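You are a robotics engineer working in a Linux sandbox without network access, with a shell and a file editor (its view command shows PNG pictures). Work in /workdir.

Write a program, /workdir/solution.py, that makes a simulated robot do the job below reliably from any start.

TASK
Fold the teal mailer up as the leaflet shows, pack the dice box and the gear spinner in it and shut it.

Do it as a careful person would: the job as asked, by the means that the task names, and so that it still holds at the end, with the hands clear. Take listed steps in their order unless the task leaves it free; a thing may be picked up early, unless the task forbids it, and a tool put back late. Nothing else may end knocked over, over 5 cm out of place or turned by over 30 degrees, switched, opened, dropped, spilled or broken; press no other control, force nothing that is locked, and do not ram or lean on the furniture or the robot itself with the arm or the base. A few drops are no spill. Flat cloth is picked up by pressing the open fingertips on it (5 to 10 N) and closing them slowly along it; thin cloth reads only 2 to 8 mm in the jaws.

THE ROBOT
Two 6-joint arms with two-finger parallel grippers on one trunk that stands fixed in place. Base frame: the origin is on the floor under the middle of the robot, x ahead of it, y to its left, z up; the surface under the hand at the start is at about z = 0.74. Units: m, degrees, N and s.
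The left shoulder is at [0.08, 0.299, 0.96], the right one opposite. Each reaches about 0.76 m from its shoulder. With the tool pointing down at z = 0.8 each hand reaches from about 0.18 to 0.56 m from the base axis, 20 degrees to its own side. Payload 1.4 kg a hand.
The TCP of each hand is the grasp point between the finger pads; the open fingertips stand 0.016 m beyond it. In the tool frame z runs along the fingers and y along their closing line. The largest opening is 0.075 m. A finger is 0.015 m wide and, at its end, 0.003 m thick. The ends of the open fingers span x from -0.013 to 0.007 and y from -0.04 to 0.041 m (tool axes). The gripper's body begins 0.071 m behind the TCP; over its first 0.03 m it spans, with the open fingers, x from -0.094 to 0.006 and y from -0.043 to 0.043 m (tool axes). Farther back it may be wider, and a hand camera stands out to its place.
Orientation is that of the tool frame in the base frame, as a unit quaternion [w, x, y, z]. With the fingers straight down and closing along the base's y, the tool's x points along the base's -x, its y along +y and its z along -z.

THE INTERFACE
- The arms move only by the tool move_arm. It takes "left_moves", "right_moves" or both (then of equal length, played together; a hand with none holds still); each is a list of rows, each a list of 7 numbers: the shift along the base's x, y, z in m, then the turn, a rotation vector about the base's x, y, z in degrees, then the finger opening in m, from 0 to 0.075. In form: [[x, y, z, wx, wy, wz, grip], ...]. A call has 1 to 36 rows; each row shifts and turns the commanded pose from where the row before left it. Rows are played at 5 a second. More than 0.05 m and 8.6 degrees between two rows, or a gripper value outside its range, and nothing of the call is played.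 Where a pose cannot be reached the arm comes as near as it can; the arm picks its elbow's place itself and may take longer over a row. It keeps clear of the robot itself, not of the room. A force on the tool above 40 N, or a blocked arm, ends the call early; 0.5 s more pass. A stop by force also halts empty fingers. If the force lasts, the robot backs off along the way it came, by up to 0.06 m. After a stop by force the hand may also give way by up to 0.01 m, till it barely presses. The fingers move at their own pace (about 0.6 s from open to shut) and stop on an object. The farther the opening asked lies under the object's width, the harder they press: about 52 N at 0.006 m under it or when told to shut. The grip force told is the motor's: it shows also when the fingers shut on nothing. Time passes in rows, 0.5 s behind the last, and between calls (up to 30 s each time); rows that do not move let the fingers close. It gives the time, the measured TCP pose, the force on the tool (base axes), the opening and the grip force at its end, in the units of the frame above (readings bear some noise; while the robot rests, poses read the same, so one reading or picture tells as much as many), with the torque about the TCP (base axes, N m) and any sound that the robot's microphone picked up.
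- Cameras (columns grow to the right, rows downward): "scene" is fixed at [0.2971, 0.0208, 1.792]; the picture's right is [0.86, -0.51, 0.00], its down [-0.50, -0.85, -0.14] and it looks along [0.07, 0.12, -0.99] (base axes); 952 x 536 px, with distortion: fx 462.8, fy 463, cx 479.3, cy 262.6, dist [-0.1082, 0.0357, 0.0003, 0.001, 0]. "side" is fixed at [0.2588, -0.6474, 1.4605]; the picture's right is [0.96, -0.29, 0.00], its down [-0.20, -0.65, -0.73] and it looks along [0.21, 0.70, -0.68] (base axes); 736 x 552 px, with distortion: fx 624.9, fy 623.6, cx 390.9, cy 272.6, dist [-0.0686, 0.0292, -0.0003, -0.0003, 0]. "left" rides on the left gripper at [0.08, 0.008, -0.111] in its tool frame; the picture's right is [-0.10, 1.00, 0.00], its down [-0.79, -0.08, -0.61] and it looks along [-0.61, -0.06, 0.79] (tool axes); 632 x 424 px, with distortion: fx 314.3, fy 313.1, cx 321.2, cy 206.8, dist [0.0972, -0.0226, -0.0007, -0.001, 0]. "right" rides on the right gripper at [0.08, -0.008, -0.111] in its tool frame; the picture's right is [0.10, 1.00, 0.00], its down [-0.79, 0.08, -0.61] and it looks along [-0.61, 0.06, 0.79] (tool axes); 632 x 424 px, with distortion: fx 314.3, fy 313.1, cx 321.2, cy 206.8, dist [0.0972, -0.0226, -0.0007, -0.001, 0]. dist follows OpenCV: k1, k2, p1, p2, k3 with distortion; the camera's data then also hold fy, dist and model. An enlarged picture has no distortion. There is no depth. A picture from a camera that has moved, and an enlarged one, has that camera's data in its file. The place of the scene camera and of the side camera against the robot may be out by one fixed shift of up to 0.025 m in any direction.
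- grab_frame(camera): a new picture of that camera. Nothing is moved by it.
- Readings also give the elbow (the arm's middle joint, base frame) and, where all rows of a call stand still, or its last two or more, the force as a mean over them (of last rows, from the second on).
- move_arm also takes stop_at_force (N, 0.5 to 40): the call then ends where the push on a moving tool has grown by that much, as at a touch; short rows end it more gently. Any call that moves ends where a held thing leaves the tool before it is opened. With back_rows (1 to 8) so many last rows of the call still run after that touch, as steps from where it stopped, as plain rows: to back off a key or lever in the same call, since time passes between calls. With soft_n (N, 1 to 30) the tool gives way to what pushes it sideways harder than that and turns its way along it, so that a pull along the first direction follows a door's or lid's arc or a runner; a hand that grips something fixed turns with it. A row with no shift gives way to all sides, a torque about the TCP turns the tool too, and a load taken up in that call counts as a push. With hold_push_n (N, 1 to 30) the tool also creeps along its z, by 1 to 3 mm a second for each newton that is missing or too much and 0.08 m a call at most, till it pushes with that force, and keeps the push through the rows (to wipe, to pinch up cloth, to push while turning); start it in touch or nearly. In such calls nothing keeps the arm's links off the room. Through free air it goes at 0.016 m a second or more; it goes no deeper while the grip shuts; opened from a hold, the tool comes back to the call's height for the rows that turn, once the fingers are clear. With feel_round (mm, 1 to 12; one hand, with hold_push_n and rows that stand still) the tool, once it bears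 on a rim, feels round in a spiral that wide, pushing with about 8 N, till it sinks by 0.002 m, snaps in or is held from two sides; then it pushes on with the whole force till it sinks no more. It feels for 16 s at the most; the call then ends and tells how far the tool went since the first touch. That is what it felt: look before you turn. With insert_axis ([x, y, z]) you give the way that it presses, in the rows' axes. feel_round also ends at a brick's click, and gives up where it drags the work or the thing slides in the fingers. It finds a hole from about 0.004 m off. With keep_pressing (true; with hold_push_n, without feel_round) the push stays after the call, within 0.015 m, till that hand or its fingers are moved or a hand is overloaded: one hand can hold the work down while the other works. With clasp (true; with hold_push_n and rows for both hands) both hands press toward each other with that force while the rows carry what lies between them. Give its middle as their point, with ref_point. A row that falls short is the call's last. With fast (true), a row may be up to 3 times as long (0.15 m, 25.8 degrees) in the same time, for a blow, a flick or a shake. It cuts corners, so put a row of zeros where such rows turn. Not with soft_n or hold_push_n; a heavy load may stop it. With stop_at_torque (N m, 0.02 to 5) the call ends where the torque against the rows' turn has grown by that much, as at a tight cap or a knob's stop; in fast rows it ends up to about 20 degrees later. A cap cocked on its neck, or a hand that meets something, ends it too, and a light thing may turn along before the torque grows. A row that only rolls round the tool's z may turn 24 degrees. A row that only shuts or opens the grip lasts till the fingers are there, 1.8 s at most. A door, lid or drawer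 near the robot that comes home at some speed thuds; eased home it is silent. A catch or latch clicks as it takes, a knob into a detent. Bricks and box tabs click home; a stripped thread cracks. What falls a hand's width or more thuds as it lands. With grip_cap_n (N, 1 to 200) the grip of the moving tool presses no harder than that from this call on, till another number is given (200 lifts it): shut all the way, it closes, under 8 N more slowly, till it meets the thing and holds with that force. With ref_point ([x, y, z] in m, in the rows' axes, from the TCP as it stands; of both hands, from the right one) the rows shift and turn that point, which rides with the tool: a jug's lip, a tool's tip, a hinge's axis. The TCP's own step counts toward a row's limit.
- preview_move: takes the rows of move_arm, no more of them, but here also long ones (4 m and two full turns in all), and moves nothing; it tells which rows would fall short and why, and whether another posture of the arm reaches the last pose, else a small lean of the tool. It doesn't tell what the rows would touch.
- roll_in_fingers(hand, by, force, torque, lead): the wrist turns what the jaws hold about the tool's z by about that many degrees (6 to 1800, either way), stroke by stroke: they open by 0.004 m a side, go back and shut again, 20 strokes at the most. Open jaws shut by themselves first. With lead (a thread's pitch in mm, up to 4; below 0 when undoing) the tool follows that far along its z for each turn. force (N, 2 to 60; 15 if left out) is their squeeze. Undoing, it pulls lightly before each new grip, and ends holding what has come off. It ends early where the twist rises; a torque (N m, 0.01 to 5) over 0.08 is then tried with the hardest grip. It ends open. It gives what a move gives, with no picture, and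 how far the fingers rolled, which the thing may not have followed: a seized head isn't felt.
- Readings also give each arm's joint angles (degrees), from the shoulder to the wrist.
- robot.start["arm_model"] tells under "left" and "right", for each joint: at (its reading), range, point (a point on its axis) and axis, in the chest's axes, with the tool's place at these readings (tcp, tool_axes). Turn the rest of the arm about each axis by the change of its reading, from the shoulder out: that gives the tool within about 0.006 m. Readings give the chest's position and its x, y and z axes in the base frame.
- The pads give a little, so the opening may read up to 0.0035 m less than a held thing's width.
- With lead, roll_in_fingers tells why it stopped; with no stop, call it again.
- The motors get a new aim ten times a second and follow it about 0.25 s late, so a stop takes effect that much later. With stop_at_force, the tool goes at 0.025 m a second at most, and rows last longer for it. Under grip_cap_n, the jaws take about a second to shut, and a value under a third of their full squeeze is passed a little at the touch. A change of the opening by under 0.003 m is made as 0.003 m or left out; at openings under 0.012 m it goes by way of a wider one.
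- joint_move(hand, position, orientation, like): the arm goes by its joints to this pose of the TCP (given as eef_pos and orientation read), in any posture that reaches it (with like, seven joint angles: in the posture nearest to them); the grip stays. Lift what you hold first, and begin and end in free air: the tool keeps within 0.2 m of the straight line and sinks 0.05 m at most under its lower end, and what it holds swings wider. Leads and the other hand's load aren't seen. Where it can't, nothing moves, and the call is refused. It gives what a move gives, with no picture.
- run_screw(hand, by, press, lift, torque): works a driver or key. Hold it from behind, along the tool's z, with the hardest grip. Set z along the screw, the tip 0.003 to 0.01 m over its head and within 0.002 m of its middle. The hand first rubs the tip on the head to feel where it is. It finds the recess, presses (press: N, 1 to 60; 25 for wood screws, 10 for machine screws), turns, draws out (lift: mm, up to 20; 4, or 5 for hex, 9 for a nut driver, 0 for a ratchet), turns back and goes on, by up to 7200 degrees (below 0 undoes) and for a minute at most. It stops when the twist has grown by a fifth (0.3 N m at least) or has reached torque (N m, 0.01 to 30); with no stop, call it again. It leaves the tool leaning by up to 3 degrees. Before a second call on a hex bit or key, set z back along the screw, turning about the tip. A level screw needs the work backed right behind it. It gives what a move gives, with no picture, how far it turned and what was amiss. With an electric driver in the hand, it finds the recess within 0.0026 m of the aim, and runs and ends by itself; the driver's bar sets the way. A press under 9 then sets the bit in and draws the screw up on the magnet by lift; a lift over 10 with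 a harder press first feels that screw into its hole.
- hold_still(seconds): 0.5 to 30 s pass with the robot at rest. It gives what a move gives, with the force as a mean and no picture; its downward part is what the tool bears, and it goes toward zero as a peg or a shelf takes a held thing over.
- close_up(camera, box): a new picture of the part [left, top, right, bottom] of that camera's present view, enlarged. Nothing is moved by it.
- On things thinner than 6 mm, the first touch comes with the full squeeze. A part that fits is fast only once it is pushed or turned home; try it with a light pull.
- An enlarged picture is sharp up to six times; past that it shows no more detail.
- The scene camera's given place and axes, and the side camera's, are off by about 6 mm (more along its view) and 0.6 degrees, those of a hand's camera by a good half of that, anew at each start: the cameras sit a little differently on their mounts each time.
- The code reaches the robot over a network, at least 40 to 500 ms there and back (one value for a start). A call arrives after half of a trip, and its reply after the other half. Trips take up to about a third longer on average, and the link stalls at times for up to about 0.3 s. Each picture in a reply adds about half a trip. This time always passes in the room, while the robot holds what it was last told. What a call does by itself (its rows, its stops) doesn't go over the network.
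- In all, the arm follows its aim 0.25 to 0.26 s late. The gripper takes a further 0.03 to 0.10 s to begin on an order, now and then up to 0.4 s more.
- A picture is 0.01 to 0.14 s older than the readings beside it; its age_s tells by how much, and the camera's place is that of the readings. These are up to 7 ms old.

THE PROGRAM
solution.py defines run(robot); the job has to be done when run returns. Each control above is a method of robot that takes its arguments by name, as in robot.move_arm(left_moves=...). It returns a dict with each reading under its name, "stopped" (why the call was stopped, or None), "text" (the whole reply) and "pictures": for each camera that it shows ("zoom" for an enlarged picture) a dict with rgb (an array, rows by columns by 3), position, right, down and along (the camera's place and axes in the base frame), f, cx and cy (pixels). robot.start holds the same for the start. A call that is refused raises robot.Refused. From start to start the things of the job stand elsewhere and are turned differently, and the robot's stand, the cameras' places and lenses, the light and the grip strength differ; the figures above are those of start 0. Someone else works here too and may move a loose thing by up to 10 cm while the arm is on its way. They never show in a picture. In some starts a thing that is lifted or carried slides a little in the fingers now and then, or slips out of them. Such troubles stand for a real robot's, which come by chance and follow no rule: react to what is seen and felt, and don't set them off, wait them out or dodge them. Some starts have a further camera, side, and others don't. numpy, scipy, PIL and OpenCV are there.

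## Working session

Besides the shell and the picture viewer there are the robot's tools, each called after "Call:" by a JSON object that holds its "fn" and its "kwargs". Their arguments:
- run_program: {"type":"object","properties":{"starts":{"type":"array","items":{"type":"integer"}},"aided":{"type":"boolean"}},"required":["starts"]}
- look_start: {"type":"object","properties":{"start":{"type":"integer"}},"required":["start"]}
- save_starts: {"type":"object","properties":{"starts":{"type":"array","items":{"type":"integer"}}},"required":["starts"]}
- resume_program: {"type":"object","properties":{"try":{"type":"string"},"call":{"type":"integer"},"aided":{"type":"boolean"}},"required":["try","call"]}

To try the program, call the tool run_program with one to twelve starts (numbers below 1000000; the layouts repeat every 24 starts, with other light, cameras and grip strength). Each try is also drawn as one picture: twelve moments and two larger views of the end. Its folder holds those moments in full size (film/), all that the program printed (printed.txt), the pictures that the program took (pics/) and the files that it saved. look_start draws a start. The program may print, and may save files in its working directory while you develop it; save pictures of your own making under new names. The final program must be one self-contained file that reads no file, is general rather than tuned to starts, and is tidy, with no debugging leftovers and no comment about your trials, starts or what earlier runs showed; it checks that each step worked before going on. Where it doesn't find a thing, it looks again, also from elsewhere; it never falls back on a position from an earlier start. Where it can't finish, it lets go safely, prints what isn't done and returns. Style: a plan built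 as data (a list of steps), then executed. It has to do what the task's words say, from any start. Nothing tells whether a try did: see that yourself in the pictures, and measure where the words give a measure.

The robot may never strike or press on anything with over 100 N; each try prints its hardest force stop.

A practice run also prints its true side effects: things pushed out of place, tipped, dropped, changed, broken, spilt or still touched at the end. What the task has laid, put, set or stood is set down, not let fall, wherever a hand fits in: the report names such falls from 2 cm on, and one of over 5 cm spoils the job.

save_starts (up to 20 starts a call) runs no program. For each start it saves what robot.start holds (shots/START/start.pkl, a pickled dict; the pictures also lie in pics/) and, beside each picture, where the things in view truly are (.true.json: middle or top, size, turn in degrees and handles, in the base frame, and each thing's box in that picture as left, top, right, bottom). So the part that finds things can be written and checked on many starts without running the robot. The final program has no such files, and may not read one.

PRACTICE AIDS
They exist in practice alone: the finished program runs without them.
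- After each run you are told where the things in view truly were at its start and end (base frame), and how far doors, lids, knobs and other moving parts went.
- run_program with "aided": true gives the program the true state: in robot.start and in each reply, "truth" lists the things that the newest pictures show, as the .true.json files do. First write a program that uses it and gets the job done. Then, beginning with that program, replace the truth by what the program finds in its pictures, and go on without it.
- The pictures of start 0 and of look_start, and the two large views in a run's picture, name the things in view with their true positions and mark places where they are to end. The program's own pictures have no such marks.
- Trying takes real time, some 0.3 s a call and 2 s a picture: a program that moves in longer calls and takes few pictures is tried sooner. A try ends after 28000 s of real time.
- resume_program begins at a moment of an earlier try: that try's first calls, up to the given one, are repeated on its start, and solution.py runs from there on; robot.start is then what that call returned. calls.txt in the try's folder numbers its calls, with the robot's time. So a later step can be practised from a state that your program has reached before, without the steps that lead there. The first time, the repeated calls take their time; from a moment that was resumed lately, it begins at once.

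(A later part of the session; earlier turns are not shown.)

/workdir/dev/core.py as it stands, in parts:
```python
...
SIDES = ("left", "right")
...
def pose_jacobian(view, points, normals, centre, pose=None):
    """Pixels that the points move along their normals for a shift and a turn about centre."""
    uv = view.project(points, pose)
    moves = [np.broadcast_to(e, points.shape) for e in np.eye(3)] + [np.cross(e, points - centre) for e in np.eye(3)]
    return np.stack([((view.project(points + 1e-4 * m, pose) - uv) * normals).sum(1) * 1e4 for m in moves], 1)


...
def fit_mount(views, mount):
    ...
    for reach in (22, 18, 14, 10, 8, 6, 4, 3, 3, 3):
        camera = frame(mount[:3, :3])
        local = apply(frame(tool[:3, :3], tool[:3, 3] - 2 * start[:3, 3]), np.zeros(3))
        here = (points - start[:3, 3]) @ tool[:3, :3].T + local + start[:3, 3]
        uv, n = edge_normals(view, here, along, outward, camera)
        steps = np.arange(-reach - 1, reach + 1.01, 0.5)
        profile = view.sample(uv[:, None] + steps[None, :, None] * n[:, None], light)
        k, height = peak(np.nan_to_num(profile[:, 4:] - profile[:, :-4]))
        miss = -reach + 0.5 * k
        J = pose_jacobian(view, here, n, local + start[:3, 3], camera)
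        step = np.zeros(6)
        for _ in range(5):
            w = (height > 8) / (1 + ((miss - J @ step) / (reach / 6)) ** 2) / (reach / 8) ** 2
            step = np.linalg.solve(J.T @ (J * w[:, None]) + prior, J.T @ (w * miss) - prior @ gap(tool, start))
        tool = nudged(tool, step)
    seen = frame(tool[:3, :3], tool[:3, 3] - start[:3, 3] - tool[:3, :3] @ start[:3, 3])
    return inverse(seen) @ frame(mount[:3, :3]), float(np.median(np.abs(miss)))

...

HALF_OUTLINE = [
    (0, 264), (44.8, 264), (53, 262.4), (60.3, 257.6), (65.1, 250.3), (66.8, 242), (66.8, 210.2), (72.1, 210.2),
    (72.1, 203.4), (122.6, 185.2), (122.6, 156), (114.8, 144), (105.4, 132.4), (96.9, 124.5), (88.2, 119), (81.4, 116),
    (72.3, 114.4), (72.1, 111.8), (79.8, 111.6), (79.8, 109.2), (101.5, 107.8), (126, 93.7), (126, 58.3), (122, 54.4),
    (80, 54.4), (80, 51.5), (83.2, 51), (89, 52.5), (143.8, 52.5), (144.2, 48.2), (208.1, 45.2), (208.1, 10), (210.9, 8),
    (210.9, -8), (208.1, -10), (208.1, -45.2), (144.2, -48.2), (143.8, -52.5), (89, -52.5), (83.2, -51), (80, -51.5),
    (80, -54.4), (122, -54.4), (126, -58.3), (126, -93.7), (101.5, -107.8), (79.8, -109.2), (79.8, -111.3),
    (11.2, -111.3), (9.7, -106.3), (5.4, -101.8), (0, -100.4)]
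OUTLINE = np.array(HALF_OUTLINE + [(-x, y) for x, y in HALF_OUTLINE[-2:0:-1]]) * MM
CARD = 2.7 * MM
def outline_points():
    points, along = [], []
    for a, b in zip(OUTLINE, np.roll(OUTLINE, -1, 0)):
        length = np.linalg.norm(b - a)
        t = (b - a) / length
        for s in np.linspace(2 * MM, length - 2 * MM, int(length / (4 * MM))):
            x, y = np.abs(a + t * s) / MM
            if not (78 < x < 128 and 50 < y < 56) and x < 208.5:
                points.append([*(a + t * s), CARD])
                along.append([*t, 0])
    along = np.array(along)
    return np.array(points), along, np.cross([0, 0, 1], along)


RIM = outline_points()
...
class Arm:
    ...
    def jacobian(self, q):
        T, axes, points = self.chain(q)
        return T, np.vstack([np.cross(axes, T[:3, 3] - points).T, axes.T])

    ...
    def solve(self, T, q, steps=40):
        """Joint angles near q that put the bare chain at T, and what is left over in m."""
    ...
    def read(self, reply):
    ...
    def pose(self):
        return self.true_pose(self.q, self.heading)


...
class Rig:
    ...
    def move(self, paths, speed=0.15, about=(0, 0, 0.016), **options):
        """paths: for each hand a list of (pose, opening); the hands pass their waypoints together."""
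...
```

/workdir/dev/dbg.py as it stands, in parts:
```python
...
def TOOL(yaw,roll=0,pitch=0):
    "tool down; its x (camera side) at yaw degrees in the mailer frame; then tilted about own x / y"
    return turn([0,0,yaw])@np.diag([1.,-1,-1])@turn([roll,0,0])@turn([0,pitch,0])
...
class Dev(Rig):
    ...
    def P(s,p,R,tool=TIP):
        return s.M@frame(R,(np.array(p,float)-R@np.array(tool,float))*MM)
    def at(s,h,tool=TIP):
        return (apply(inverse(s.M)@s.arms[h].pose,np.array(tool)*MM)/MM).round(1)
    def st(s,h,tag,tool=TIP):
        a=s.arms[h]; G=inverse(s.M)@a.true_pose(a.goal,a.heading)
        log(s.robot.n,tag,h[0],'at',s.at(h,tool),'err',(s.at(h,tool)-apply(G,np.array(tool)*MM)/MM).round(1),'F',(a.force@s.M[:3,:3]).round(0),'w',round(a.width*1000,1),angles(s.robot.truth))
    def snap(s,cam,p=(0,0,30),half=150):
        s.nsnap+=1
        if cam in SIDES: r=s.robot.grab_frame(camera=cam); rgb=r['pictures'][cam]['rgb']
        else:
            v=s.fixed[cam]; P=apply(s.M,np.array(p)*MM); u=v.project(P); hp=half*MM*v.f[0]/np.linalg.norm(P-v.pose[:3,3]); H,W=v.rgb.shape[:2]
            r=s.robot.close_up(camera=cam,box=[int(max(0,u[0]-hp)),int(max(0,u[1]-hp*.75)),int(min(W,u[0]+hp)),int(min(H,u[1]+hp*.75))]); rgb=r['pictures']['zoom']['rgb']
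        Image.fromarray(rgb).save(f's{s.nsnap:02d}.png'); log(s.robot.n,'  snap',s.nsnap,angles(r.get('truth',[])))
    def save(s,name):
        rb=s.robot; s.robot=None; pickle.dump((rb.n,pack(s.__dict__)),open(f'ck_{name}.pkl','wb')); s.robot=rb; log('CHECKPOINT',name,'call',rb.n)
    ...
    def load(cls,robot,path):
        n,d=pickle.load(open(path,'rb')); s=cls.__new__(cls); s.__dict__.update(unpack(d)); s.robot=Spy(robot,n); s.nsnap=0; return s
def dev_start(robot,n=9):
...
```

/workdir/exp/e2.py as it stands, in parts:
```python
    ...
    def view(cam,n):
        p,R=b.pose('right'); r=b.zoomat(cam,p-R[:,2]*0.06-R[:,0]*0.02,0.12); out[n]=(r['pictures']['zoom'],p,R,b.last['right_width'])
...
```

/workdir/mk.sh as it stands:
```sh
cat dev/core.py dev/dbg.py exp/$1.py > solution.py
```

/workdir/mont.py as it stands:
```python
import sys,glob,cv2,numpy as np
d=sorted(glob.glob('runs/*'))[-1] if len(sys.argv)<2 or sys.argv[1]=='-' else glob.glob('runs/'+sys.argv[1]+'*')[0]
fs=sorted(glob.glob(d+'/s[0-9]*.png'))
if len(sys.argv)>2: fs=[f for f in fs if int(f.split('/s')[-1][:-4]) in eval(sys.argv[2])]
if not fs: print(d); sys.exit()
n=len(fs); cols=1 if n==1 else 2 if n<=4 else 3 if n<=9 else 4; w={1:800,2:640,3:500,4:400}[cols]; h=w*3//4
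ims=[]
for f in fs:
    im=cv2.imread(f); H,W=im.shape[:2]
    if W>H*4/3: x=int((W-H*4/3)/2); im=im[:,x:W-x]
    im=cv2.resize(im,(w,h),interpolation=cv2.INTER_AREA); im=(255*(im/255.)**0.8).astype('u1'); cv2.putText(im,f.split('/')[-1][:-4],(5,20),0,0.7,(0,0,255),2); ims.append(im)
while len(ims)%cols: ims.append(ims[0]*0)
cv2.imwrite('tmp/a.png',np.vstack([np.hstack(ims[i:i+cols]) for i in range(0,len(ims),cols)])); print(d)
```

View /workdir/start0/pics/000_side.png

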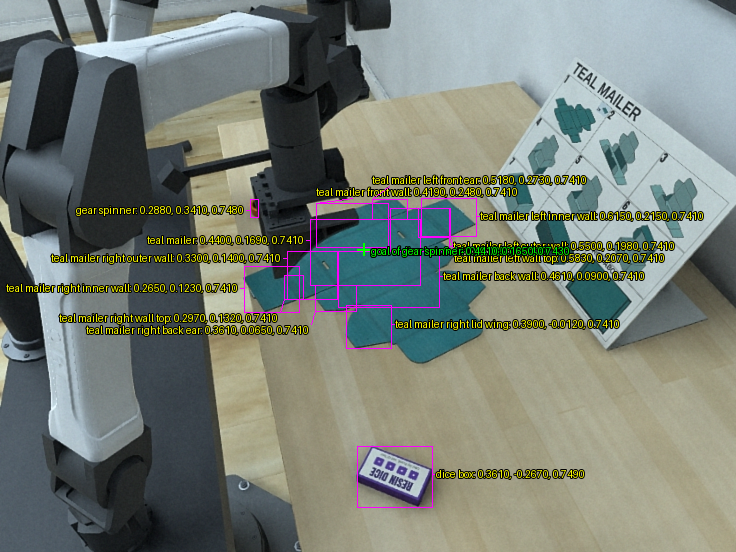

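```bash
cd /workdir && cat runs/009_start22/log.txt | cut -c1-220 | head -60; python3 -c "
import json
d=json.load(open('shots/22/pics/000_scene.true.json'))
print(json.dumps(d)[:3500])"
```

```text
left mount [-2.3023  1.1967  1.2761  0.8314  3.4004 -3.917 ] 0.0802055336534977 [(178, 0.08), (218, 0.15), (244, 0.12), (213, 0.09), (202, 0.09), (173, 0.08), (208, 0.09), (229, 0.13), (277, 0.13)]
lead [[-0.21, -0.41, -0.41, -0.18, -0.07, -0.13], [0.29, 0.67, 0.14, 0.18, 0.32, 0.3]]
right mount [ 0.4848 -0.1088 -2.3889 -3.1496  3.5166 -3.3556] 0.06739386543631554 [(225, 0.13), (196, 0.1), (260, 0.14), (177, 0.09), (201, 0.09), (274, 0.13), (226, 0.11), (193, 0.12), (151, 0.08)]
lead [[-0.25, -0.66, -0.67, 0.02, -0.4, -0.4], [0.16, 0.54, 0.22, 0.32, 0.22, 0.3]]
cal [0.85 0.73 0.75 2.18 1.85 3.01] [-1.7  7.   0.   0.   0.  26.7]
[-0.61, 0.15, -0.55, 1.31, 2.03, -0.05, 0.05, -0.0, 0.17, 0.01, -0.38, 0.06, 0.15, 0.15, 0.14, 0.12, 0.12, 0.15, -0.16, -0.07, -0.01, -0.05, -0.03, 0.02] [-2.1 -0.5  1.8 -2.7 -3.   0.1]
[1.45, -0.27, -0.04, -1.3, 0.91, -1.07, 0.05, 0.06, -0.04, 0.05, -0.43, 0.04, 0.15, 0.14, 0.15, 0.15, 0.07, 0.15, -0.09, -0.08, -0.01, -0.01, -0.06, -0.05] [-1.7  0.5  1.8  2.4  0.2 -0.3]
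CHECKPOINT cal call 39
/workdir/runs/009_start22 True
40 hover l at [-44.5  -0.8  11.5] err [ 0.6 -0.7  1.6] F [-1. -1.  1.] w 0.0  | 380,37,0 y-85 t0
40 hover r at [217.4  23.1  10.4] err [-0.6 -1.7  0.5] F [1. 0. 1.] w 75.0  | 380,37,0 y-85 t0
43 hover l at [-45.   -0.4   7.7] err [-0.5  0.3 -2. ] F [-1. -0. -0.] w 0.0  | 380,37,0 y-85 t0
43 hover r at [217.5  23.1   9.6] err [ 0.7 -1.4  0.3] F [-0.  3. -2.] w 75.0  | 380,37,0 y-85 t0
44 7 l at [-44.4   1.    6.1] err [-0.   1.4 -1.2] F [-0. -1.  0.] w 0.0  | 380,37,0 y-85 t0
44 7 r at [217.5  22.2   7.7] err [-0.5 -2.9  0.4] F [-0.  0. -0.] w 75.0  | 380,37,0 y-85 t0
45 4 l at [-45.7  -0.9   1.7] err [-1.2 -0.5 -2.3] F [-0.  0.  1.] w 0.0  | 380,37,0 y-85 t0
45 4 r at [217.5  22.3   4.5] err [-0.5 -2.9  0.2] F [-0. -0.  1.] w 75.0  | 380,37,0 y-85 t0
46 1 l at [-45.2  -0.4   0.3] err [-0.2 -0.4 -0.7] F [0. 0. 1.] w 0.0  | 380,37,0 y-85 t0
46 1 r at [217.5  22.3   1.3] err [-0.5 -2.7  0.3] F [-0.  0.  1.] w 75.0  | 380,37,0 y-85 t0
47 -2 l at [-45.4  -0.7  -0.3] err [-0.4 -0.7  1.7] F [0. 0. 3.] w 0.0  | 380,37,0 y-85 t0
47 -2 r at [218.3  21.5  -1.8] err [ 0.3 -3.5  0.2] F [-1. -0. -0.] w 75.0  | 380,37,0 y-85 t0
48 -6 l at [-45.2  -0.4  -0.4] err [-0.2 -0.4  5.6] F [-0.  0.  5.] w 0.0  | 380,37,0 y-85 t0
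48 -6 r at [218.3  21.2  -4.5] err [ 0.3 -3.8  1.5] F [1. 0. 3.] w 74.8  | 380,37,0 y-85 t0
49 -12 l at [-45.7   0.   -0.4] err [-0.7 -0.  11.6] F [ 0. -1.  8.] w 0.0  | 380,37,0 y-85 t0
49 -12 r at [218.   21.6  -4.5] err [-0.  -3.4  7.5] F [-1.  0.  5.] w 74.8  | 380,37,0 y-85 t0
50 -20 l at [-45.7  -0.7  -1.2] err [-0.6 -0.8 18.8] F [-1.  0. 11.] w 0.0  | 380,37,0 y-85 t0
50 -20 r at [218.2  21.2  -5.1] err [ 0.2 -3.8 14.9] F [ 1. -3.  8.] w 74.8  | 380,37,0 y-85 t0
51   snap 1  | 380,37,0 y-85 t0
52 -20 r at [217.6  21.6  -2.2] err [-1.3 -3.1  0.5] F [-1.  3. -1.] w 75.0  | 380,37,0 y-85 t0
53 212 r at [211.8  22.4  -0.7] err [-0.6 -2.7  1.3] F [ 1.  0. -1.] w 75.0  | 380,37,0 y-85 t0
54 208 r at [207.8  23.   -1.5] err [ 0.2 -2.   0.1] F [ 1. -0.  0.] w 75.0  | 380,37,0 y-85 t0
55 204 r at [205.1  25.4  -1.3] err [1.1 0.2 0.4] F [-0. -4.  1.] w 75.0  | 380,37,0 y-85 t0
56 200 r at [200.5  24.2  -1.4] err [ 0.4 -0.8  0.6] F [-0. -3.  1.] w 75.0  | 380,37,0 y-85 t0
57   snap 2  | 380,37,0 y-85 t0
58 (200, 2) r at [200.   22.5  -0.1] err [-0.  -2.4 -1.8] F [-1.  1. -1.] w 75.0  | 380,37,0 y-85 t0
59 (200, 6) r at [200.   22.3   2.9] err [-0.1 -2.3 -2.4] F [-0.  0. -1.] w 75.0  | 380,37,0 y-85 t0
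60   snap 3  | 380,37,0 y-85 t0
61 (199, 10) r at [200.   22.3   7.8] err [ 1.  -2.7 -2.2] F [ 0.  0. -1.] w 75.0  | 380,37,0 y-85 t0
62 (198, 15) r at [198.3  23.4  12.3] err [ 0.3 -1.6 -2.7] F [ 0.  1. -0.] w 75.0  | 380,37,0 y-85 t0
63   snap 4  | 380,37,0 y-85 t0
64 (194, 25) r at [193.8  22.8  22.7] err [-0.2 -2.2 -2.3] F [ 1.  1. -1.] w 75.0  | 380,37,0 y-85 t0
65 (185, 35) r at [185.1  22.7  32.4] err [ 0.1 -2.3 -2.6] F [ 0.  1. -1.] w 75.0  | 380,37,0 y-85 t0
66   snap 5  | 380,37,0 y-85 t0
{"time_s": 0.0, "things": [{"name": "teal mailer", "centre": [0.38, 0.037, 0.741], "size": [0.166, 0.103, 0.003], "yaw": -85.0, "tilt": 0, "foot_top_z": [0.74, 0.743], "box": [483, 256, 597, 353]}, {"name": "dice box", "centre": [0.351, -0.26, 0.749], "size": [0.084, 0.046, 0.018], "yaw": 95.0, "tilt": 0, "foot_top_z": [0.74, 0.758], "box": [652, 389, 711, 438]}, {"name": "teal mailer inside", "top": [0.384, 0.037, 0.743], "size": [0.122, 0.076], "yaw": -85.0}, {"name": "gear spinner", "centre": [0.537, 0.261, 0.748], "size": [0.052, 0.052, 0.016], "yaw": 26.0, "tilt": 0, "foot_top_z": [0.74, 0.756], "box": [465, 145, 494, 176]}, {"name": "teal mailer right inner wall", "centre": [0.397, -0.143, 0.741], "handles": [[0.399, -0.165, 0.741]], "moves": "turns", "axis": [-1.0, -0.09, 0.0], "pivot": [0.394, -0.113, 0.741], "now": -0.0, "shut_open": [90.0, 0.0], "box": [607, 319, 657, 385]}, {"name": "teal mailer right wall top", "centre": [0.394, -0.11, 0.741], "moves": "turns", "axis": [-1.0, -0.09, 0.0], "pivot": [0.393, -0.107, 0.741], "now": -0.0, "shut_open": [90.0, 0.0], "box": [604, 317, 632, 370]}, {"name": "teal mailer right outer wall", "centre": [0.391, -0.076, 0.741], "moves": "turns", "axis": [-1.0, -0.09, 0.0], "pivot": [0.388, -0.046, 0.741], "now": -0.0, "shut_open":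 [90.0, 0.0], "box": [571, 300, 630, 371]}, {"name": "teal mailer right front ear", "centre": [0.309, -0.072, 0.741], "handles": [[0.315, -0.089, 0.741]], "moves": "turns", "axis": [-1.0, -0.09, 0.0], "pivot": [0.305, -0.05, 0.741], "now": -0.0, "shut_open": [90.0, 0.0], "box": [554, 354, 592, 389]}, {"name": "teal mailer right back ear", "centre": [0.47, -0.058, 0.741], "handles": [[0.468, -0.075, 0.741]], "moves": "turns", "axis": [-1.0, -0.09, 0.0], "pivot": [0.47, -0.035, 0.741], "now": 0.0, "shut_open": [90.0, 0.0], "box": [596, 269, 630, 308]}, {"name": "teal mailer front wall", "centre": [0.299, 0.03, 0.741], "moves": "turns", "axis": [-0.09, 1.0, 0.0], "pivot": [0.329, 0.032, 0.741], "now": 0.0, "shut_open": [90.0, 0.0], "box": [468, 308, 569, 385]}, {"name": "teal mailer right lid wing", "centre": [0.551, -0.042, 0.741], "handles": [[0.562, -0.063, 0.741]], "moves": "turns", "axis": [-1.0, -0.09, 0.0], "pivot": [0.547, -0.02, 0.741], "now": 0.0, "shut_open": [90.0, 0.0], "box": [608, 219, 651, 266]}, {"name": "teal mailer back wall", "centre": [0.462, 0.045, 0.741], "moves": "turns", "axis": [0.09, -1.0, 0.0], "pivot": [0.431, 0.042, 0.741], "now": -0.0, "shut_open": [90.0, 0.0], "box": [512, 225, 610, 299]}, {"name": "teal mailer lid", "centre": [0.542, 0.052, 0.741], "moves": "turns", "axis": [0.09, -1.0, 0.0], "pivot": [0.492, 0.047, 0.741], "now": -0.0, "shut_open": [90.0, 0.0], "box": [532, 179, 631, 265]}, {"name": "teal mailer left inner wall", "centre": [0.364, 0.217, 0.741], "handles": [[0.361, 0.239, 0.741]], "moves": "turns", "axis": [1.0, 0.09, 0.0], "pivot": [0.366, 0.187, 0.741], "now": -0.0, "shut_open": [90.0, 0.0], "box": [419, 225, 475, 288]}, {"name": "teal mailer left front ear", "centre": [0.291, 0.132, 0.741], "handles": [[0.293, 0.149, 0.741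]], "moves": "turns", "axis": [1.0, 0.09, 0.0], "pivot": [0.29, 0.109, 0.741], "now": -0.0, "shut_open": [90.0, 0.0], "box": [448, 299, 484, 339]}, {"name": "teal mailer left outer wall", "centre": [0.37, 0.151, 0.741], "moves": "turns", "axis": [1.0, 0.09, 0.0], "pivot": [0.372, 0.12, 0.741], "now": -0.0, "shut_open": [90.0, 0.0], "box": [451, 239, 510, 308]}]}
```

```bash
cd /workdir && cat tmp/ba.py; python3 - <<'E'
import pickle
s=pickle.load(open('shots/22/start.pkl','rb'))
print(s['arm_model']['left']); print(s['arm_model']['right']['range'])
E
```

```text
__name__='offline'
exec(open('dev/core.py').read()); exec(open('dev/dbg.py').read())
import json,glob
from scipy.optimize import least_squares
V=[]
for run in sorted(glob.glob('runs/007*')):
    D,truth,st=pickle.load(open(run+'/cal.pkl','rb')); M0=truth_pose(truth)
    fs=[f for f in sorted(glob.glob(run+'/pics/*.png')) if ('left' in f or 'right' in f) and '/000' not in f]
    print(len(fs),len(D))
    for f in fs[::2]:
        c=json.load(open(f[:-3]+'json')); c['rgb']=np.array(Image.open(f).convert('RGB')); v=View(c)
        M,n,e=fit_blank(v,M0,(45,30,20,12,8,5,3,3))
        if n>120 and e<0.2: V.append([v,M])
print(len(V))
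P0,A0,N0=[x.copy() for x in RIM]
def model(z):
    P=P0.copy(); w=1+z[2]*P0[:,1]; P[:,0]*=(1+z[0])/w; P[:,1]*=(1+z[1])/w; return P
z=np.array([0.003,0.008,0,0,0])
for it in range(3):
    RIM=(model(z),A0,N0); rows=[]; H=np.zeros((5,5)); g=np.zeros(5); acc=[]
    for x in V:
        v=x[0]; x[1],n,e=fit_blank(v,x[1],(3,3)); pose=x[1]
        teal=tealness(v.smooth); share=teal/(v.smooth.mean(2)+10); pts=apply(pose,RIM[0]); R=pose[:3,:3]
        uv,n=edge_normals(v,pts,A0@R.T,N0@R.T); steps=np.arange(-6,6.01,.5); line=uv[:,None]+steps[None,:,None]*n[:,None]
        value,part=v.sample(line,teal),v.sample(line,share)
        k,h=peak(np.nan_to_num(np.where((part[:,:-12]>0.25)&(part[:,12:]<-0.03),value[:,4:-8]-value[:,8:-4],-1),nan=-1)); miss=-3+.5*k
        ok=(h>5)&(np.abs(miss)<1); J=pose_jacobian(v,pts,n,pose[:3,3])
        dn=lambda dP:((v.project(pts+dP@R.T)-uv)*n).sum(1)
        K=np.stack([dn(model(z+1e-4*e)-RIM[0])/1e-4 for e in np.eye(5)[:3]]+[np.ones(len(pts)),((v.pose[:3,3]-pts)*(N0@R.T)).sum(1).clip(0)/np.linalg.norm(v.pose[:3,3]-pts,axis=1)],1)
        J,K,m=J[ok],K[ok],miss[ok]-K[ok,3:]@z[3:]; Pj=np.eye(len(J))-J@np.linalg.pinv(J); H+=K.T@Pj@K; g+=K.T@Pj@m
        r=np.full(len(pts),np.nan); r[ok]=(Pj@m)/dn(N0*MM)[ok]; acc.append(r)
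    H[1,1]+=1e14; d=np.linalg.solve(H,g); z=z+d; print(z,np.nanmedian(np.abs(acc)))
r=np.nanmedian(acc,0)
import itertools
for a,grp in itertools.groupby(range(len(P0)),key=lambda i:tuple(A0[i].round(3))):
    i=list(grp)
    if len(i)>2 and np.isfinite(r[i]).any() and abs(np.nanmean(r[i]))>0.1: print((P0[i[0],:2]*1000).round(0),(P0[i[-1],:2]*1000).round(0),np.nanmean(r[i]).round(2))
O=np.array(HALF_OUTLINE); w=1+z[2]*O[:,1]/1000; print([tuple(x) for x in np.c_[O[:,0]*(1+z[0])/w,O[:,1]*(1+z[1])/w].round(1).tolist()])
{'at': [-35.91, 4.48, 0.0, 99.31, 76.09, 90.66, -35.86], 'range': [[-148.0, 173.0], [-88.0, 118.0], [0.0, 0.0], [2.0, 175.0], [-88.0, 88.0], [2.0, 178.0], [-118.0, 118.0]], 'point': [[0.06, 0.3, -0.0409], [0.0762, 0.3117, 0.0], [0.0762, 0.3117, 0.0], [0.0929, 0.3238, 0.2632], [0.2972, 0.4717, 0.2631], [0.3293, 0.495, 0.1892], [0.2971, 0.4722, 0.1538]], 'axis': [[0.0, 0.0, -1.0], [-0.5865, 0.81, 0.0], [0.0, 0.0, 0.0], [-0.5865, 0.81, 0.0], [-0.5865, 0.81, 0.0], [0.81, 0.5865, 0.0021], [0.005, -0.0105, 0.9999]], 'slides': [False, False, False, False, False, False, False], 'tcp': [0.2525, 0.4735, 0.023], 'tool_axes': [[-1.0, -0.0008, 0.005], [-0.0007, 0.9999, 0.0105], [-0.005, 0.0105, -0.9999]]}
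[[-148.0, 173.0], [-88.0, 118.0], [0.0, 0.0], [2.0, 175.0], [-88.0, 88.0], [2.0, 178.0], [-118.0, 118.0]]
```

```bash
cd /workdir && python3 - <<'E'
import re
s=open('dev/core.py').read()
a=s.index('HALF_OUTLINE = ['); b=s.index('OUTLINE = np.array(HALF_OUTLINE')
s=s[:a]+'''HALF_OUTLINE = [
    (0, 266.2), (45.1, 266.2), (53.4, 264.6), (60.8, 259.8), (65.6, 252.4), (67.3, 244), (67.3, 212), (72.7, 212),
    (72.7, 205.1), (123.5, 186.7), (123.5, 157.3), (115.7, 145.2), (106.2, 133.5), (97.6, 125.5), (88.9, 120), (82, 117),
    (72.8, 115.3), (72.6, 112.7), (80.4, 112.5), (80.4, 110.1), (102.3, 108.7), (126.9, 94.5), (126.9, 58.8),
    (122.9, 54.8), (80.6, 54.8), (80.6, 51.9), (83.8, 51.4), (89.7, 52.9), (144.9, 52.9), (145.3, 48.6), (209.6, 45.6),
    (209.6, 10.1), (212.5, 8.1), (212.5, -8.1), (209.6, -10.1), (209.6, -45.6), (145.3, -48.6), (144.9, -52.9),
    (89.7, -52.9), (83.8, -51.4), (80.6, -51.9), (80.6, -54.8), (122.9, -54.8), (126.9, -58.8), (126.9, -94.5),
    (102.3, -108.7), (80.4, -110.1), (80.4, -112.2), (11.3, -112.2), (9.8, -107.1), (5.4, -102.6), (0, -101.2)]
'''+s[b:]
s=s.replace("if not (78 < x < 128 and 50 < y < 56) and x < 208.5:","if not (78 < x < 129 and 50 < y < 56) and x < 210:")
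s=s.replace("""        miss = -reach + 0.5 * k
        J = pose_jacobian(view, points, n, pose[:3, 3])""","""        sight = view.pose[:3, 3] - points
        facing = (sight * (RIM[2] @ pose[:3, :3].T)).sum(1) / np.linalg.norm(sight, axis=1)
        miss = -reach + 0.5 * k - 0.57 * np.maximum(facing, 0)
        J = pose_jacobian(view, points, n, pose[:3, 3])""")
open('dev/core.py','w').write(s)
E
cat > exp/e6.py <<'E'
def run(robot):
    b=dev_start(robot)
    C=(5,0,16); RL=TOOL(180,0,-40); RR=TOOL(0,12,-35); F=(5,-3,16)
    b.move({'left':[(b.P([-40,-20,60],RL,C),0.0),(b.P([-40,-20,10],RL,C),0.0)],'right':[(b.P([45,-122,60],RR,F),0.0),(b.P([45,-122,10],RR,F),0.0)]})
    b.st('left','hover',C); b.st('right','hover',F)
    for z,z2 in ((4,4),(0,0),(-6,-4),(-20,-8)):
        b.move({'left':[(b.P([-40,-20,z],RL,C),0.0)],'right':[(b.P([45,-122,z2],RR,F),0.0)]}); b.st('left',z,C); b.st('right',z2,F)
    z0=b.at('right',F)[2]
    b.snap('side',[0,-80,20],110)
    for y in (-114,-110,-105):
        b.move({'right':[(b.P([45,y,z0-2],RR,F),0.0)]}); b.st('right',y,F)
    for a in (5,10,20,30,45):
        r=54; b.move({'right':[(b.P([45,-51.5-r*np.cos(np.radians(a)),z0+r*np.sin(np.radians(a))],RR,F),0.0)]}); b.st('right',a,F)
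        if a in (10,45): b.snap('side',[0,-80,20],110)
    b.save('up45')
    b.move({'right':[(b.P([45,-130,45],RR,F),0.0)]}); b.st('right','off',F); b.snap('side',[0,-80,20],110)
E
sh mk.sh e6
```

```text
(no output)
```

Call:
{"fn": "run_program", "kwargs": {"starts": [22], "aided": true}}

```text
start 22: the program ran to its end; ended at 72 s after 57 calls; force stops 0; side effects: order box is still touched; picture: runs/010_start22/film.png
truly, at the start (base frame, m): teal mailer middle [0.38, 0.037, 0.741], turned -85.0 degrees; dice box middle [0.351, -0.26, 0.749], turned 95.0 degrees; teal mailer inside top [0.384, 0.037, 0.743], turned -85.0 degrees; gear spinner middle [0.537, 0.261, 0.748], turned 26.0 degrees; teal mailer right inner wall middle [0.397, -0.143, 0.741], turned to -0.0 degrees (shut 90.0, open 0.0); teal mailer right wall top middle [0.394, -0.11, 0.741], turned to -0.0 degrees (shut 90.0, open 0.0); teal mailer right outer wall middle [0.391, -0.076, 0.741], turned to -0.0 degrees (shut 90.0, open 0.0); teal mailer right front ear middle [0.309, -0.072, 0.741], turned to -0.0 degrees (shut 90.0, open 0.0); teal mailer right back ear middle [0.47, -0.058, 0.741], turned to 0.0 degrees (shut 90.0, open 0.0); teal mailer front wall middle [0.299, 0.03, 0.741], turned to 0.0 degrees (shut 90.0, open 0.0); teal mailer right lid wing middle [0.551, -0.042, 0.741], turned to 0.0 degrees (shut 90.0, open 0.0); teal mailer back wall middle [0.462, 0.045, 0.741], turned to -0.0 degrees (shut 90.0, open 0.0); teal mailer lid middle [0.542, 0.052, 0.741], turned to -0.0 degrees (shut 90.0, open 0.0); teal mailer left inner wall middle [0.364, 0.217, 0.741], turned to -0.0 degrees (shut 90.0, open 0.0); teal mailer left front ear middle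 [0.291, 0.132, 0.741], turned to -0.0 degrees (shut 90.0, open 0.0); teal mailer left outer wall middle [0.37, 0.151, 0.741], turned to -0.0 degrees (shut 90.0, open 0.0)
truly, at the end (base frame, m): teal mailer middle [0.388, 0.027, 0.741], turned -84.0 degrees; dice box middle [0.351, -0.26, 0.749], turned 95.0 degrees; teal mailer inside top [0.392, 0.027, 0.743], turned -84.0 degrees; gear spinner middle [0.537, 0.261, 0.748], turned 26.0 degrees; teal mailer left outer wall middle [0.377, 0.14, 0.742], turned to 0.0 degrees (shut 90.0, open 0.0); teal mailer left front ear middle [0.298, 0.121, 0.742], turned to 0.0 degrees (shut 90.0, open 0.0); teal mailer front wall middle [0.307, 0.019, 0.742], turned to 0.0 degrees (shut 90.0, open 0.0); teal mailer left wall top middle [0.374, 0.174, 0.742], turned to -0.0 degrees (shut 90.0, open 0.0); teal mailer right front ear middle [0.318, -0.083, 0.742], turned to 0.0 degrees (shut 90.0, open 0.0); teal mailer left back ear middle [0.458, 0.136, 0.742], turned to 0.0 degrees (shut 90.0, open 0.0); teal mailer back wall middle [0.47, 0.035, 0.741], turned to -0.0 degrees (shut 90.0, open 0.0); teal mailer left inner wall middle [0.37, 0.207, 0.742], turned to -0.0 degrees (shut 90.0, open 0.0); teal mailer right outer wall middle [0.399, -0.087, 0.742], turned to 0.0 degrees (shut 90.0, open 0.0); teal mailer right back ear middle [0.478, -0.068, 0.742], turned to 0.0 degrees (shut 90.0, open 0.0); teal mailer right wall top middle [0.402, -0.121, 0.742], turned to -0.0 degrees (shut 90.0, open 0.0); teal mailer left lid wing middle [0.54, 0.136, 0.742], turned to 0.0 degrees (shut 90.0, open 0.0)
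truly, parts that move: teal mailer right inner wall turns from 90 (shut) to 0 (open) degrees: -0 at the start, -0 to -0 on the way, -0 at the end; teal mailer right wall top turns from 90 (shut) to 0 (open) degrees: -0 at the start, -0 to -0 on the way, -0 at the end; teal mailer right outer wall turns from 90 (shut) to 0 (open) degrees: -0 at the start, -0 to -0 on the way, 0 at the end; teal mailer right front ear turns from 90 (shut) to 0 (open) degrees: -0 at the start, -0 to -0 on the way, 0 at the end; teal mailer right back ear turns from 90 (shut) to 0 (open) degrees: 0 at the start, 0 to 0 on the way, 0 at the end; teal mailer front wall turns from 90 (shut) to 0 (open) degrees: 0 at the start, 0 to 0 on the way, 0 at the end; teal mailer right lid wing turns from 90 (shut) to 0 (open) degrees: 0 at the start, 0 to 0 on the way, 0 at the end; teal mailer back wall turns from 90 (shut) to 0 (open) degrees: -0 at the start, -0 to -0 on the way, -0 at the end
```

```bash
cd /workdir && d=$(python3 mont.py) && cut -c1-200 $d/log.txt
```

```text
left mount [-2.2963  1.1432  1.2746  0.6027  3.3347 -4.1471] 0.07176226750016212 [(187, 0.12), (227, 0.13), (253, 0.12), (218, 0.09), (208, 0.09), (177, 0.09), (216, 0.1), (234, 0.13), (283, 0.13)]
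lead [[-0.21, -0.4, -0.44, -0.29, -0.1, -0.24], [0.28, 0.67, 0.23, 0.24, 0.26, 0.28]]
right mount [ 0.4746 -0.0501 -2.3786 -2.6932  3.4839 -3.2258] 0.060865094885230064 [(231, 0.11), (199, 0.09), (270, 0.13), (179, 0.11), (205, 0.07), (281, 0.12), (232, 0.09), (199, 0.11), (155, 0.08)]
lead [[-0.17, -0.6, -0.56, -0.02, -0.38, -0.31], [0.14, 0.52, 0.19, 0.24, 0.31, 0.33]]
cal [0.55 0.52 0.97 2.63 1.52 2.7 ] [-1.9  6.4  0.   0.   0.  24.8]
[-0.56, 0.17, -0.36, 1.4, 1.99, -0.14, 0.05, -0.01, 0.12, 0.08, -0.48, 0.06, 0.15, 0.15, 0.14, 0.1, 0.13, 0.15, -0.15, -0.07, -0.01, -0.04, -0.02, 0.02] [-1.1 -0.1  0.5 -3.1 -3.1  0. ]
[1.41, -0.28, 0.14, -1.26, 0.95, -1.01, 0.05, 0.04, -0.04, -0.08, -0.37, 0.06, 0.15, 0.14, 0.15, 0.14, 0.06, 0.15, -0.12, -0.08, 0.01, -0.01, -0.05, -0.03] [-0.8  0.7  0.6  1.4 -0.1 -0.3]
CHECKPOINT cal call 39
/workdir/runs/010_start22 True
40 hover l at [-41.6 -20.9   8.7] err [-1.6 -0.9 -1.3] F [-0. -0.  1.] w 0.0  | 380,37,0 y-85 t0
40 hover r at [  46.2 -123.1   10.2] err [ 1.2 -1.1  0.2] F [1. 0. 2.] w 0.0  | 380,37,0 y-85 t0
41 4 l at [-40.6 -20.5   4.2] err [-0.6 -0.5  0.2] F [-1. -1.  3.] w 0.0  | 380,37,0 y-85 t0
41 4 r at [  47.  -123.8    2.6] err [ 2.  -1.8 -1.4] F [0. 0. 1.] w 0.0  | 380,37,0 y-85 t0
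42 0 l at [-39.4 -19.8   3.8] err [0.6 0.2 3.8] F [-1. -1.  4.] w 0.0  | 381,36,0 y-85 t0
42 0 r at [  46.3 -123.1    1.9] err [ 1.3 -1.1  1.9] F [ 3. -3.  7.] w 0.0  | 381,36,0 y-85 t0
43 -6 l at [-36.4 -18.4   3.5] err [3.1 2.1 9.5] F [-3. -2.  9.] w 0.0  | 383,33,0 y-85 t0
43 -4 r at [  46.6 -123.4    1.3] err [ 1.6 -1.4  5.3] F [ 6. -4. 13.] w 0.0  | 383,33,0 y-85 t0
44 -20 l at [-29.6 -15.3   2. ] err [ 9.4  5.6 22. ] F [-7. -3. 17.] w 0.0  | 387,28,0 y-84 t0
44 -8 r at [  46.5 -123.3    0.9] err [ 1.5 -1.3  8.9] F [ 9. -7. 22.] w 0.0  | 387,28,0 y-84 t0
45   snap 1  | 387,28,0 y-84 t0
46 -114 r at [  39.3 -113.7    7.2] err [-4.7  1.4  8.5] F [ 1. -1.  1.] w 0.0  | 388,27,0 y-84 t0
47 -110 r at [  44.  -111.6    1.3] err [-0.9 -1.7  2.1] F [ 2. -3.  5.] w 0.0  | 388,27,0 y-84 t0
48 -105 r at [  43.5 -111.1    1.4] err [-1.5 -6.1  2.5] F [ 4. -5.  7.] w 0.0  | 388,27,0 y-84 t0
49 5 r at [  42.1 -107.     5.5] err [-3.1 -1.   0.8] F [-0. -1. -3.] w 0.0  | 388,27,0 y-84 t0
50 10 r at [  43.1 -101.6   12.4] err [-1.9  3.1  2.1] F [-0. -1. -1.] w 0.0  | 388,27,0 y-84 t0
51   snap 2  | 388,27,0 y-84 t0
52 20 r at [  43.9 -100.7   20.5] err [-1.3  1.3  1.2] F [-1. -1. -1.] w 0.0  | 388,27,0 y-84 t0
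53 30 r at [ 43.6 -96.8  28.3] err [-1.4  1.5  0.4] F [-1.  0. -1.] w 0.0  | 388,27,0 y-84 t0
54 45 r at [ 43.  -89.1  39.7] err [-2.   0.6  0.6] F [ 0. -1. -1.] w 0.0  | 388,27,0 y-84 t0
55   snap 3  | 388,27,0 y-84 t0
CHECKPOINT up45 call 55
56 off r at [  44.7 -129.7   45.5] err [-0.3  0.3  0.5] F [-1.  2. -2.] w 0.0  | 388,27,0 y-84 t0
57   snap 4  | 388,27,0 y-84 t0
```

View /workdir/tmp/a.png

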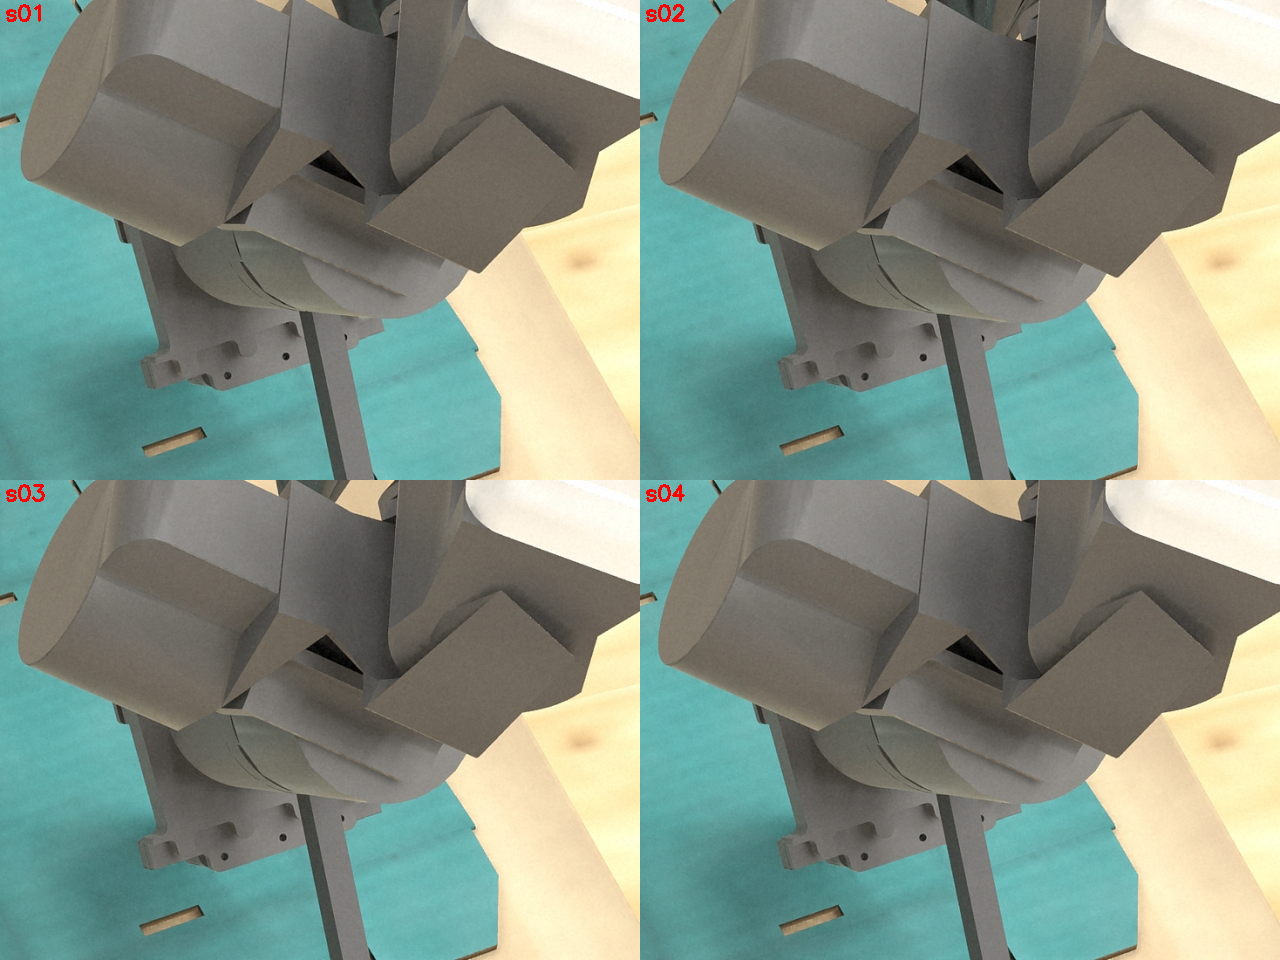

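```bash
cd /workdir && cat > exp/e7.py <<'E'
def run(robot):
    b=Dev.load(robot,'/workdir/runs/010_start22/ck_cal.pkl')
    D=[]
    def rec():
        for h in SIDES:
            a=b.arms[h]; qc,_=a.solve(a.aim,a.q); J=a.jacobian(a.q)[1]
            D.append((h,qc-a.q,J.T@np.r_[a.force,b.reply[h+'_ft_torque']],a.force.copy()))
    C=(5,0,16)
    for RL,RR in ((TOOL(180,0,-30),TOOL(0,0,-30)),(TOOL(-90,25,0),TOOL(-90,-25,0)),(TOOL(-90,-20,20),TOOL(-90,20,20))):
        def go(dx,dy,z): b.move({'left':[(b.P([-150+dx,-90+dy,z],RL,C),0.0)],'right':[(b.P([160+dx,-90+dy,z],RR,C),0.0)]}); rec(); b.st('left',z,C); b.st('right',z,C)
        go(0,0,50); go(0,0,8); go(0,0,-8); go(0,0,-20); go(8,0,-20); go(0,8,-20); go(-8,0,-20); go(0,-8,-20); go(0,0,-5); go(0,0,50)
    pickle.dump(D,open('D.pkl','wb'))
E
sh mk.sh e7
```

```text
(no output)
```

Call:
{"fn": "resume_program", "kwargs": {"try": "010_start22", "call": 39, "aided": true}}

```text
start 22: the program ran to its end; ended at 89 s after 30 calls; force stops 6, the hardest at 45 N; side effects: none; picture: runs/011_start22/film.png
truly, at the start (base frame, m): teal mailer middle [0.38, 0.037, 0.741], turned -85.0 degrees; dice box middle [0.351, -0.26, 0.749], turned 95.0 degrees; teal mailer inside top [0.384, 0.037, 0.743], turned -85.0 degrees; gear spinner middle [0.537, 0.261, 0.748], turned 26.0 degrees; teal mailer right inner wall middle [0.397, -0.143, 0.741], turned to -0.0 degrees (shut 90.0, open 0.0); teal mailer right wall top middle [0.394, -0.11, 0.741], turned to -0.0 degrees (shut 90.0, open 0.0); teal mailer right outer wall middle [0.391, -0.076, 0.741], turned to -0.0 degrees (shut 90.0, open 0.0); teal mailer right front ear middle [0.309, -0.072, 0.741], turned to -0.0 degrees (shut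 90.0, open 0.0); teal mailer right back ear middle [0.47, -0.058, 0.741], turned to 0.0 degrees (shut 90.0, open 0.0); teal mailer front wall middle [0.299, 0.03, 0.741], turned to 0.0 degrees (shut 90.0, open 0.0); teal mailer right lid wing middle [0.551, -0.042, 0.741], turned to 0.0 degrees (shut 90.0, open 0.0); teal mailer back wall middle [0.462, 0.045, 0.741], turned to -0.0 degrees (shut 90.0, open 0.0); teal mailer lid middle [0.542, 0.052, 0.741], turned to -0.0 degrees (shut 90.0, open 0.0); teal mailer left inner wall middle [0.364, 0.217, 0.741], turned to -0.0 degrees (shut 90.0, open 0.0); teal mailer left front ear middle [0.291, 0.132, 0.741], turned to -0.0 degrees (shut 90.0, open 0.0); teal mailer left outer wall middle [0.37, 0.151, 0.741], turned to -0.0 degrees (shut 90.0, open 0.0)
truly, at the end (base frame, m): teal mailer middle [0.38, 0.037, 0.741], turned -85.0 degrees; dice box middle [0.351, -0.26, 0.749], turned 95.0 degrees; teal mailer inside top [0.384, 0.037, 0.743], turned -85.0 degrees; gear spinner middle [0.537, 0.261, 0.748], turned 26.0 degrees; teal mailer left front ear middle [0.291, 0.132, 0.741], turned to -0.0 degrees (shut 90.0, open 0.0); teal mailer right front ear middle [0.309, -0.072, 0.741], turned to -0.0 degrees (shut 90.0, open 0.0); teal mailer left wall top middle [0.367, 0.184, 0.741], turned to -0.0 degrees (shut 90.0, open 0.0); teal mailer right wall top middle [0.394, -0.11, 0.741], turned to -0.0 degrees (shut 90.0, open 0.0); teal mailer right inner wall middle [0.397, -0.143, 0.741], turned to -0.0 degrees (shut 90.0, open 0.0); teal mailer left outer wall middle [0.37, 0.151, 0.741], turned to -0.0 degrees (shut 90.0, open 0.0); teal mailer left inner wall middle [0.364, 0.217, 0.741], turned to -0.0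 degrees (shut 90.0, open 0.0); teal mailer right outer wall middle [0.391, -0.076, 0.741], turned to -0.0 degrees (shut 90.0, open 0.0); teal mailer front wall middle [0.299, 0.03, 0.741], turned to 0.0 degrees (shut 90.0, open 0.0); teal mailer left back ear middle [0.451, 0.146, 0.741], turned to 0.0 degrees (shut 90.0, open 0.0); teal mailer right back ear middle [0.47, -0.058, 0.741], turned to 0.0 degrees (shut 90.0, open 0.0); teal mailer back wall middle [0.462, 0.045, 0.741], turned to -0.0 degrees (shut 90.0, open 0.0)
truly, parts that move: teal mailer right inner wall turns from 90 (shut) to 0 (open) degrees: -0 at the start, -0 to -0 on the way, -0 at the end; teal mailer right wall top turns from 90 (shut) to 0 (open) degrees: -0 at the start, -0 to -0 on the way, -0 at the end; teal mailer right outer wall turns from 90 (shut) to 0 (open) degrees: -0 at the start, -0 to -0 on the way, -0 at the end; teal mailer right front ear turns from 90 (shut) to 0 (open) degrees: -0 at the start, -0 to -0 on the way, -0 at the end; teal mailer right back ear turns from 90 (shut) to 0 (open) degrees: 0 at the start, 0 to 0 on the way, 0 at the end; teal mailer front wall turns from 90 (shut) to 0 (open) degrees: 0 at the start, 0 to 0 on the way, 0 at the end; teal mailer right lid wing turns from 90 (shut) to 0 (open) degrees: 0 at the start, 0 to 0 on the way, 0 at the end; teal mailer back wall turns from 90 (shut) to 0 (open) degrees: -0 at the start, -0 to -0 on the way, -0 at the end
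```

```bash
cd /workdir && d=$(python3 mont.py) && cut -c1-110 $d/log.txt | head -24; python3 - <<E
import pickle,numpy as np
np.set_printoptions(precision=3,suppress=True,linewidth=200)
D=pickle.load(open('$d/D.pkl','rb'))
for h in('left','right'):
    e=np.array([d[1] for d in D if d[0]==h]); t=np.array([d[2] for d in D if d[0]==h])
    for j in range(6):
        A=np.c_[e[:,j],np.ones(len(e))]; x=np.linalg.lstsq(A,t[:,j],rcond=None)[0]; print(h,j,x,(A@x-t[:,j]).std().round(3),t[:,j].std().round(3))
E
```

```text
40 50 l at [-151.3  -91.3   49.3] err [-1.3 -1.3 -0.7] F [-1.  1.  1.] w 0.0  | 380,37,0 y-85 t0
40 50 r at [160.8 -91.1  48.8] err [ 0.8 -1.  -1.1] F [ 0. -2. -0.] w 0.0  | 380,37,0 y-85 t0
41 8 l at [-151.   -90.5    7.3] err [-1.4 -0.2 -0.7] F [ 0. -0.  2.] w 0.0  | 380,37,0 y-85 t0
41 8 r at [160.9 -91.9   7.5] err [ 1.3 -1.7 -0.5] F [ 1. -1.  2.] w 0.0  | 380,37,0 y-85 t0
42 -8 l at [-149.9  -91.1   -0.1] err [-0.6 -0.6  7.9] F [-6. -4. 23.] w 0.0  | 380,37,0 y-85 t0
42 -8 r at [160.5 -90.8  -1.8] err [ 0.9 -0.7  6.2] F [ 3. -2. 11.] w 0.0  | 380,37,0 y-85 t0
   !! 43 move_arm stopped in row 1 (left hand): the force on the tool passed its limit at 45 N (the readings a
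43 -20 l at [-150.9  -90.8    0.7] err [-0.  0.  0.] F [-0.  1.  2.] w 0.0  | 380,37,0 y-85 t0
43 -20 r at [160.2 -94.4  -1. ] err [ 0. -0. -0.] F [1. 1. 0.] w 0.0  | 380,37,0 y-85 t0
   !! 44 move_arm stopped in row 1 (left hand): the force on the tool passed its limit at 44 N (the readings a
44 -20 l at [-151.4  -90.     0.9] err [-0. -0.  0.] F [0. 0. 2.] w 0.0  | 380,37,0 y-85 t0
44 -20 r at [160.9 -94.1  -1. ] err [ 0. -0.  0.] F [ 1. -0. -0.] w 0.0  | 380,37,0 y-85 t0
   !! 45 move_arm stopped in row 1 (left hand): the force on the tool passed its limit at 44 N (the readings a
45 -20 l at [-151.   -89.9    0.8] err [ 0. -0.  0.] F [-0.  0.  2.] w 0.0  | 380,37,0 y-85 t0
45 -20 r at [161.3 -95.5  -1.2] err [ 0.  0. -0.] F [1. 0. 3.] w 0.0  | 380,37,0 y-85 t0
   !! 46 move_arm stopped in row 1 (left hand): the force on the tool passed its limit at 44 N (the readings a
46 -20 l at [-152.5  -95.8    0.5] err [-0.  0.  0.] F [-2. -1.  6.] w 0.0  | 380,37,0 y-85 t0
46 -20 r at [163.4 -99.5  -1.1] err [ 0. -0. -0.] F [ 0. -1.  1.] w 0.0  | 380,37,0 y-85 t0
   !! 47 move_arm stopped in row 1 (left hand): the force on the tool passed its limit at 44 N (the readings a
47 -20 l at [-153.1  -96.3    0.6] err [-0.  0.  0.] F [-1. -0.  1.] w 0.0  | 380,37,0 y-85 t0
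47 -20 r at [162.5 -97.4  -0.8] err [-0.  0. -0.] F [ 1. -0.  1.] w 0.0  | 380,37,0 y-85 t0
   !! 48 move_arm  stops so far: 5, the hardest at 45 N
48 -5 l at [-152.2  -94.2   -0.8] err [-2.2 -4.2  4.2] F [-7. -2. 22.] w 0.0  | 380,37,0 y-85 t0
48 -5 r at [161.4 -94.4  -1.3] err [ 1.7 -5.1  2.9] F [ 3. -5. 10.] w 0.0  | 380,37,0 y-85 t0
left 0 [-59.465  -0.031] 0.513 0.923
left 1 [-72.956  -0.261] 0.774 1.996
left 2 [-60.834  -0.086] 0.487 0.882
left 3 [-10.497   0.07 ] 0.267 0.515
left 4 [-10.526  -0.084] 0.189 0.286
left 5 [-6.059  0.029] 0.061 0.09
right 0 [-50.641  -0.086] 0.253 0.471
right 1 [-72.036  -0.262] 0.879 1.591
right 2 [-65.762   0.008] 0.681 1.084
right 3 [-6.201  0.199] 0.454 0.498
right 4 [-12.615  -0.107] 0.124 0.241
right 5 [-7.582  0.002] 0.079 0.097
```

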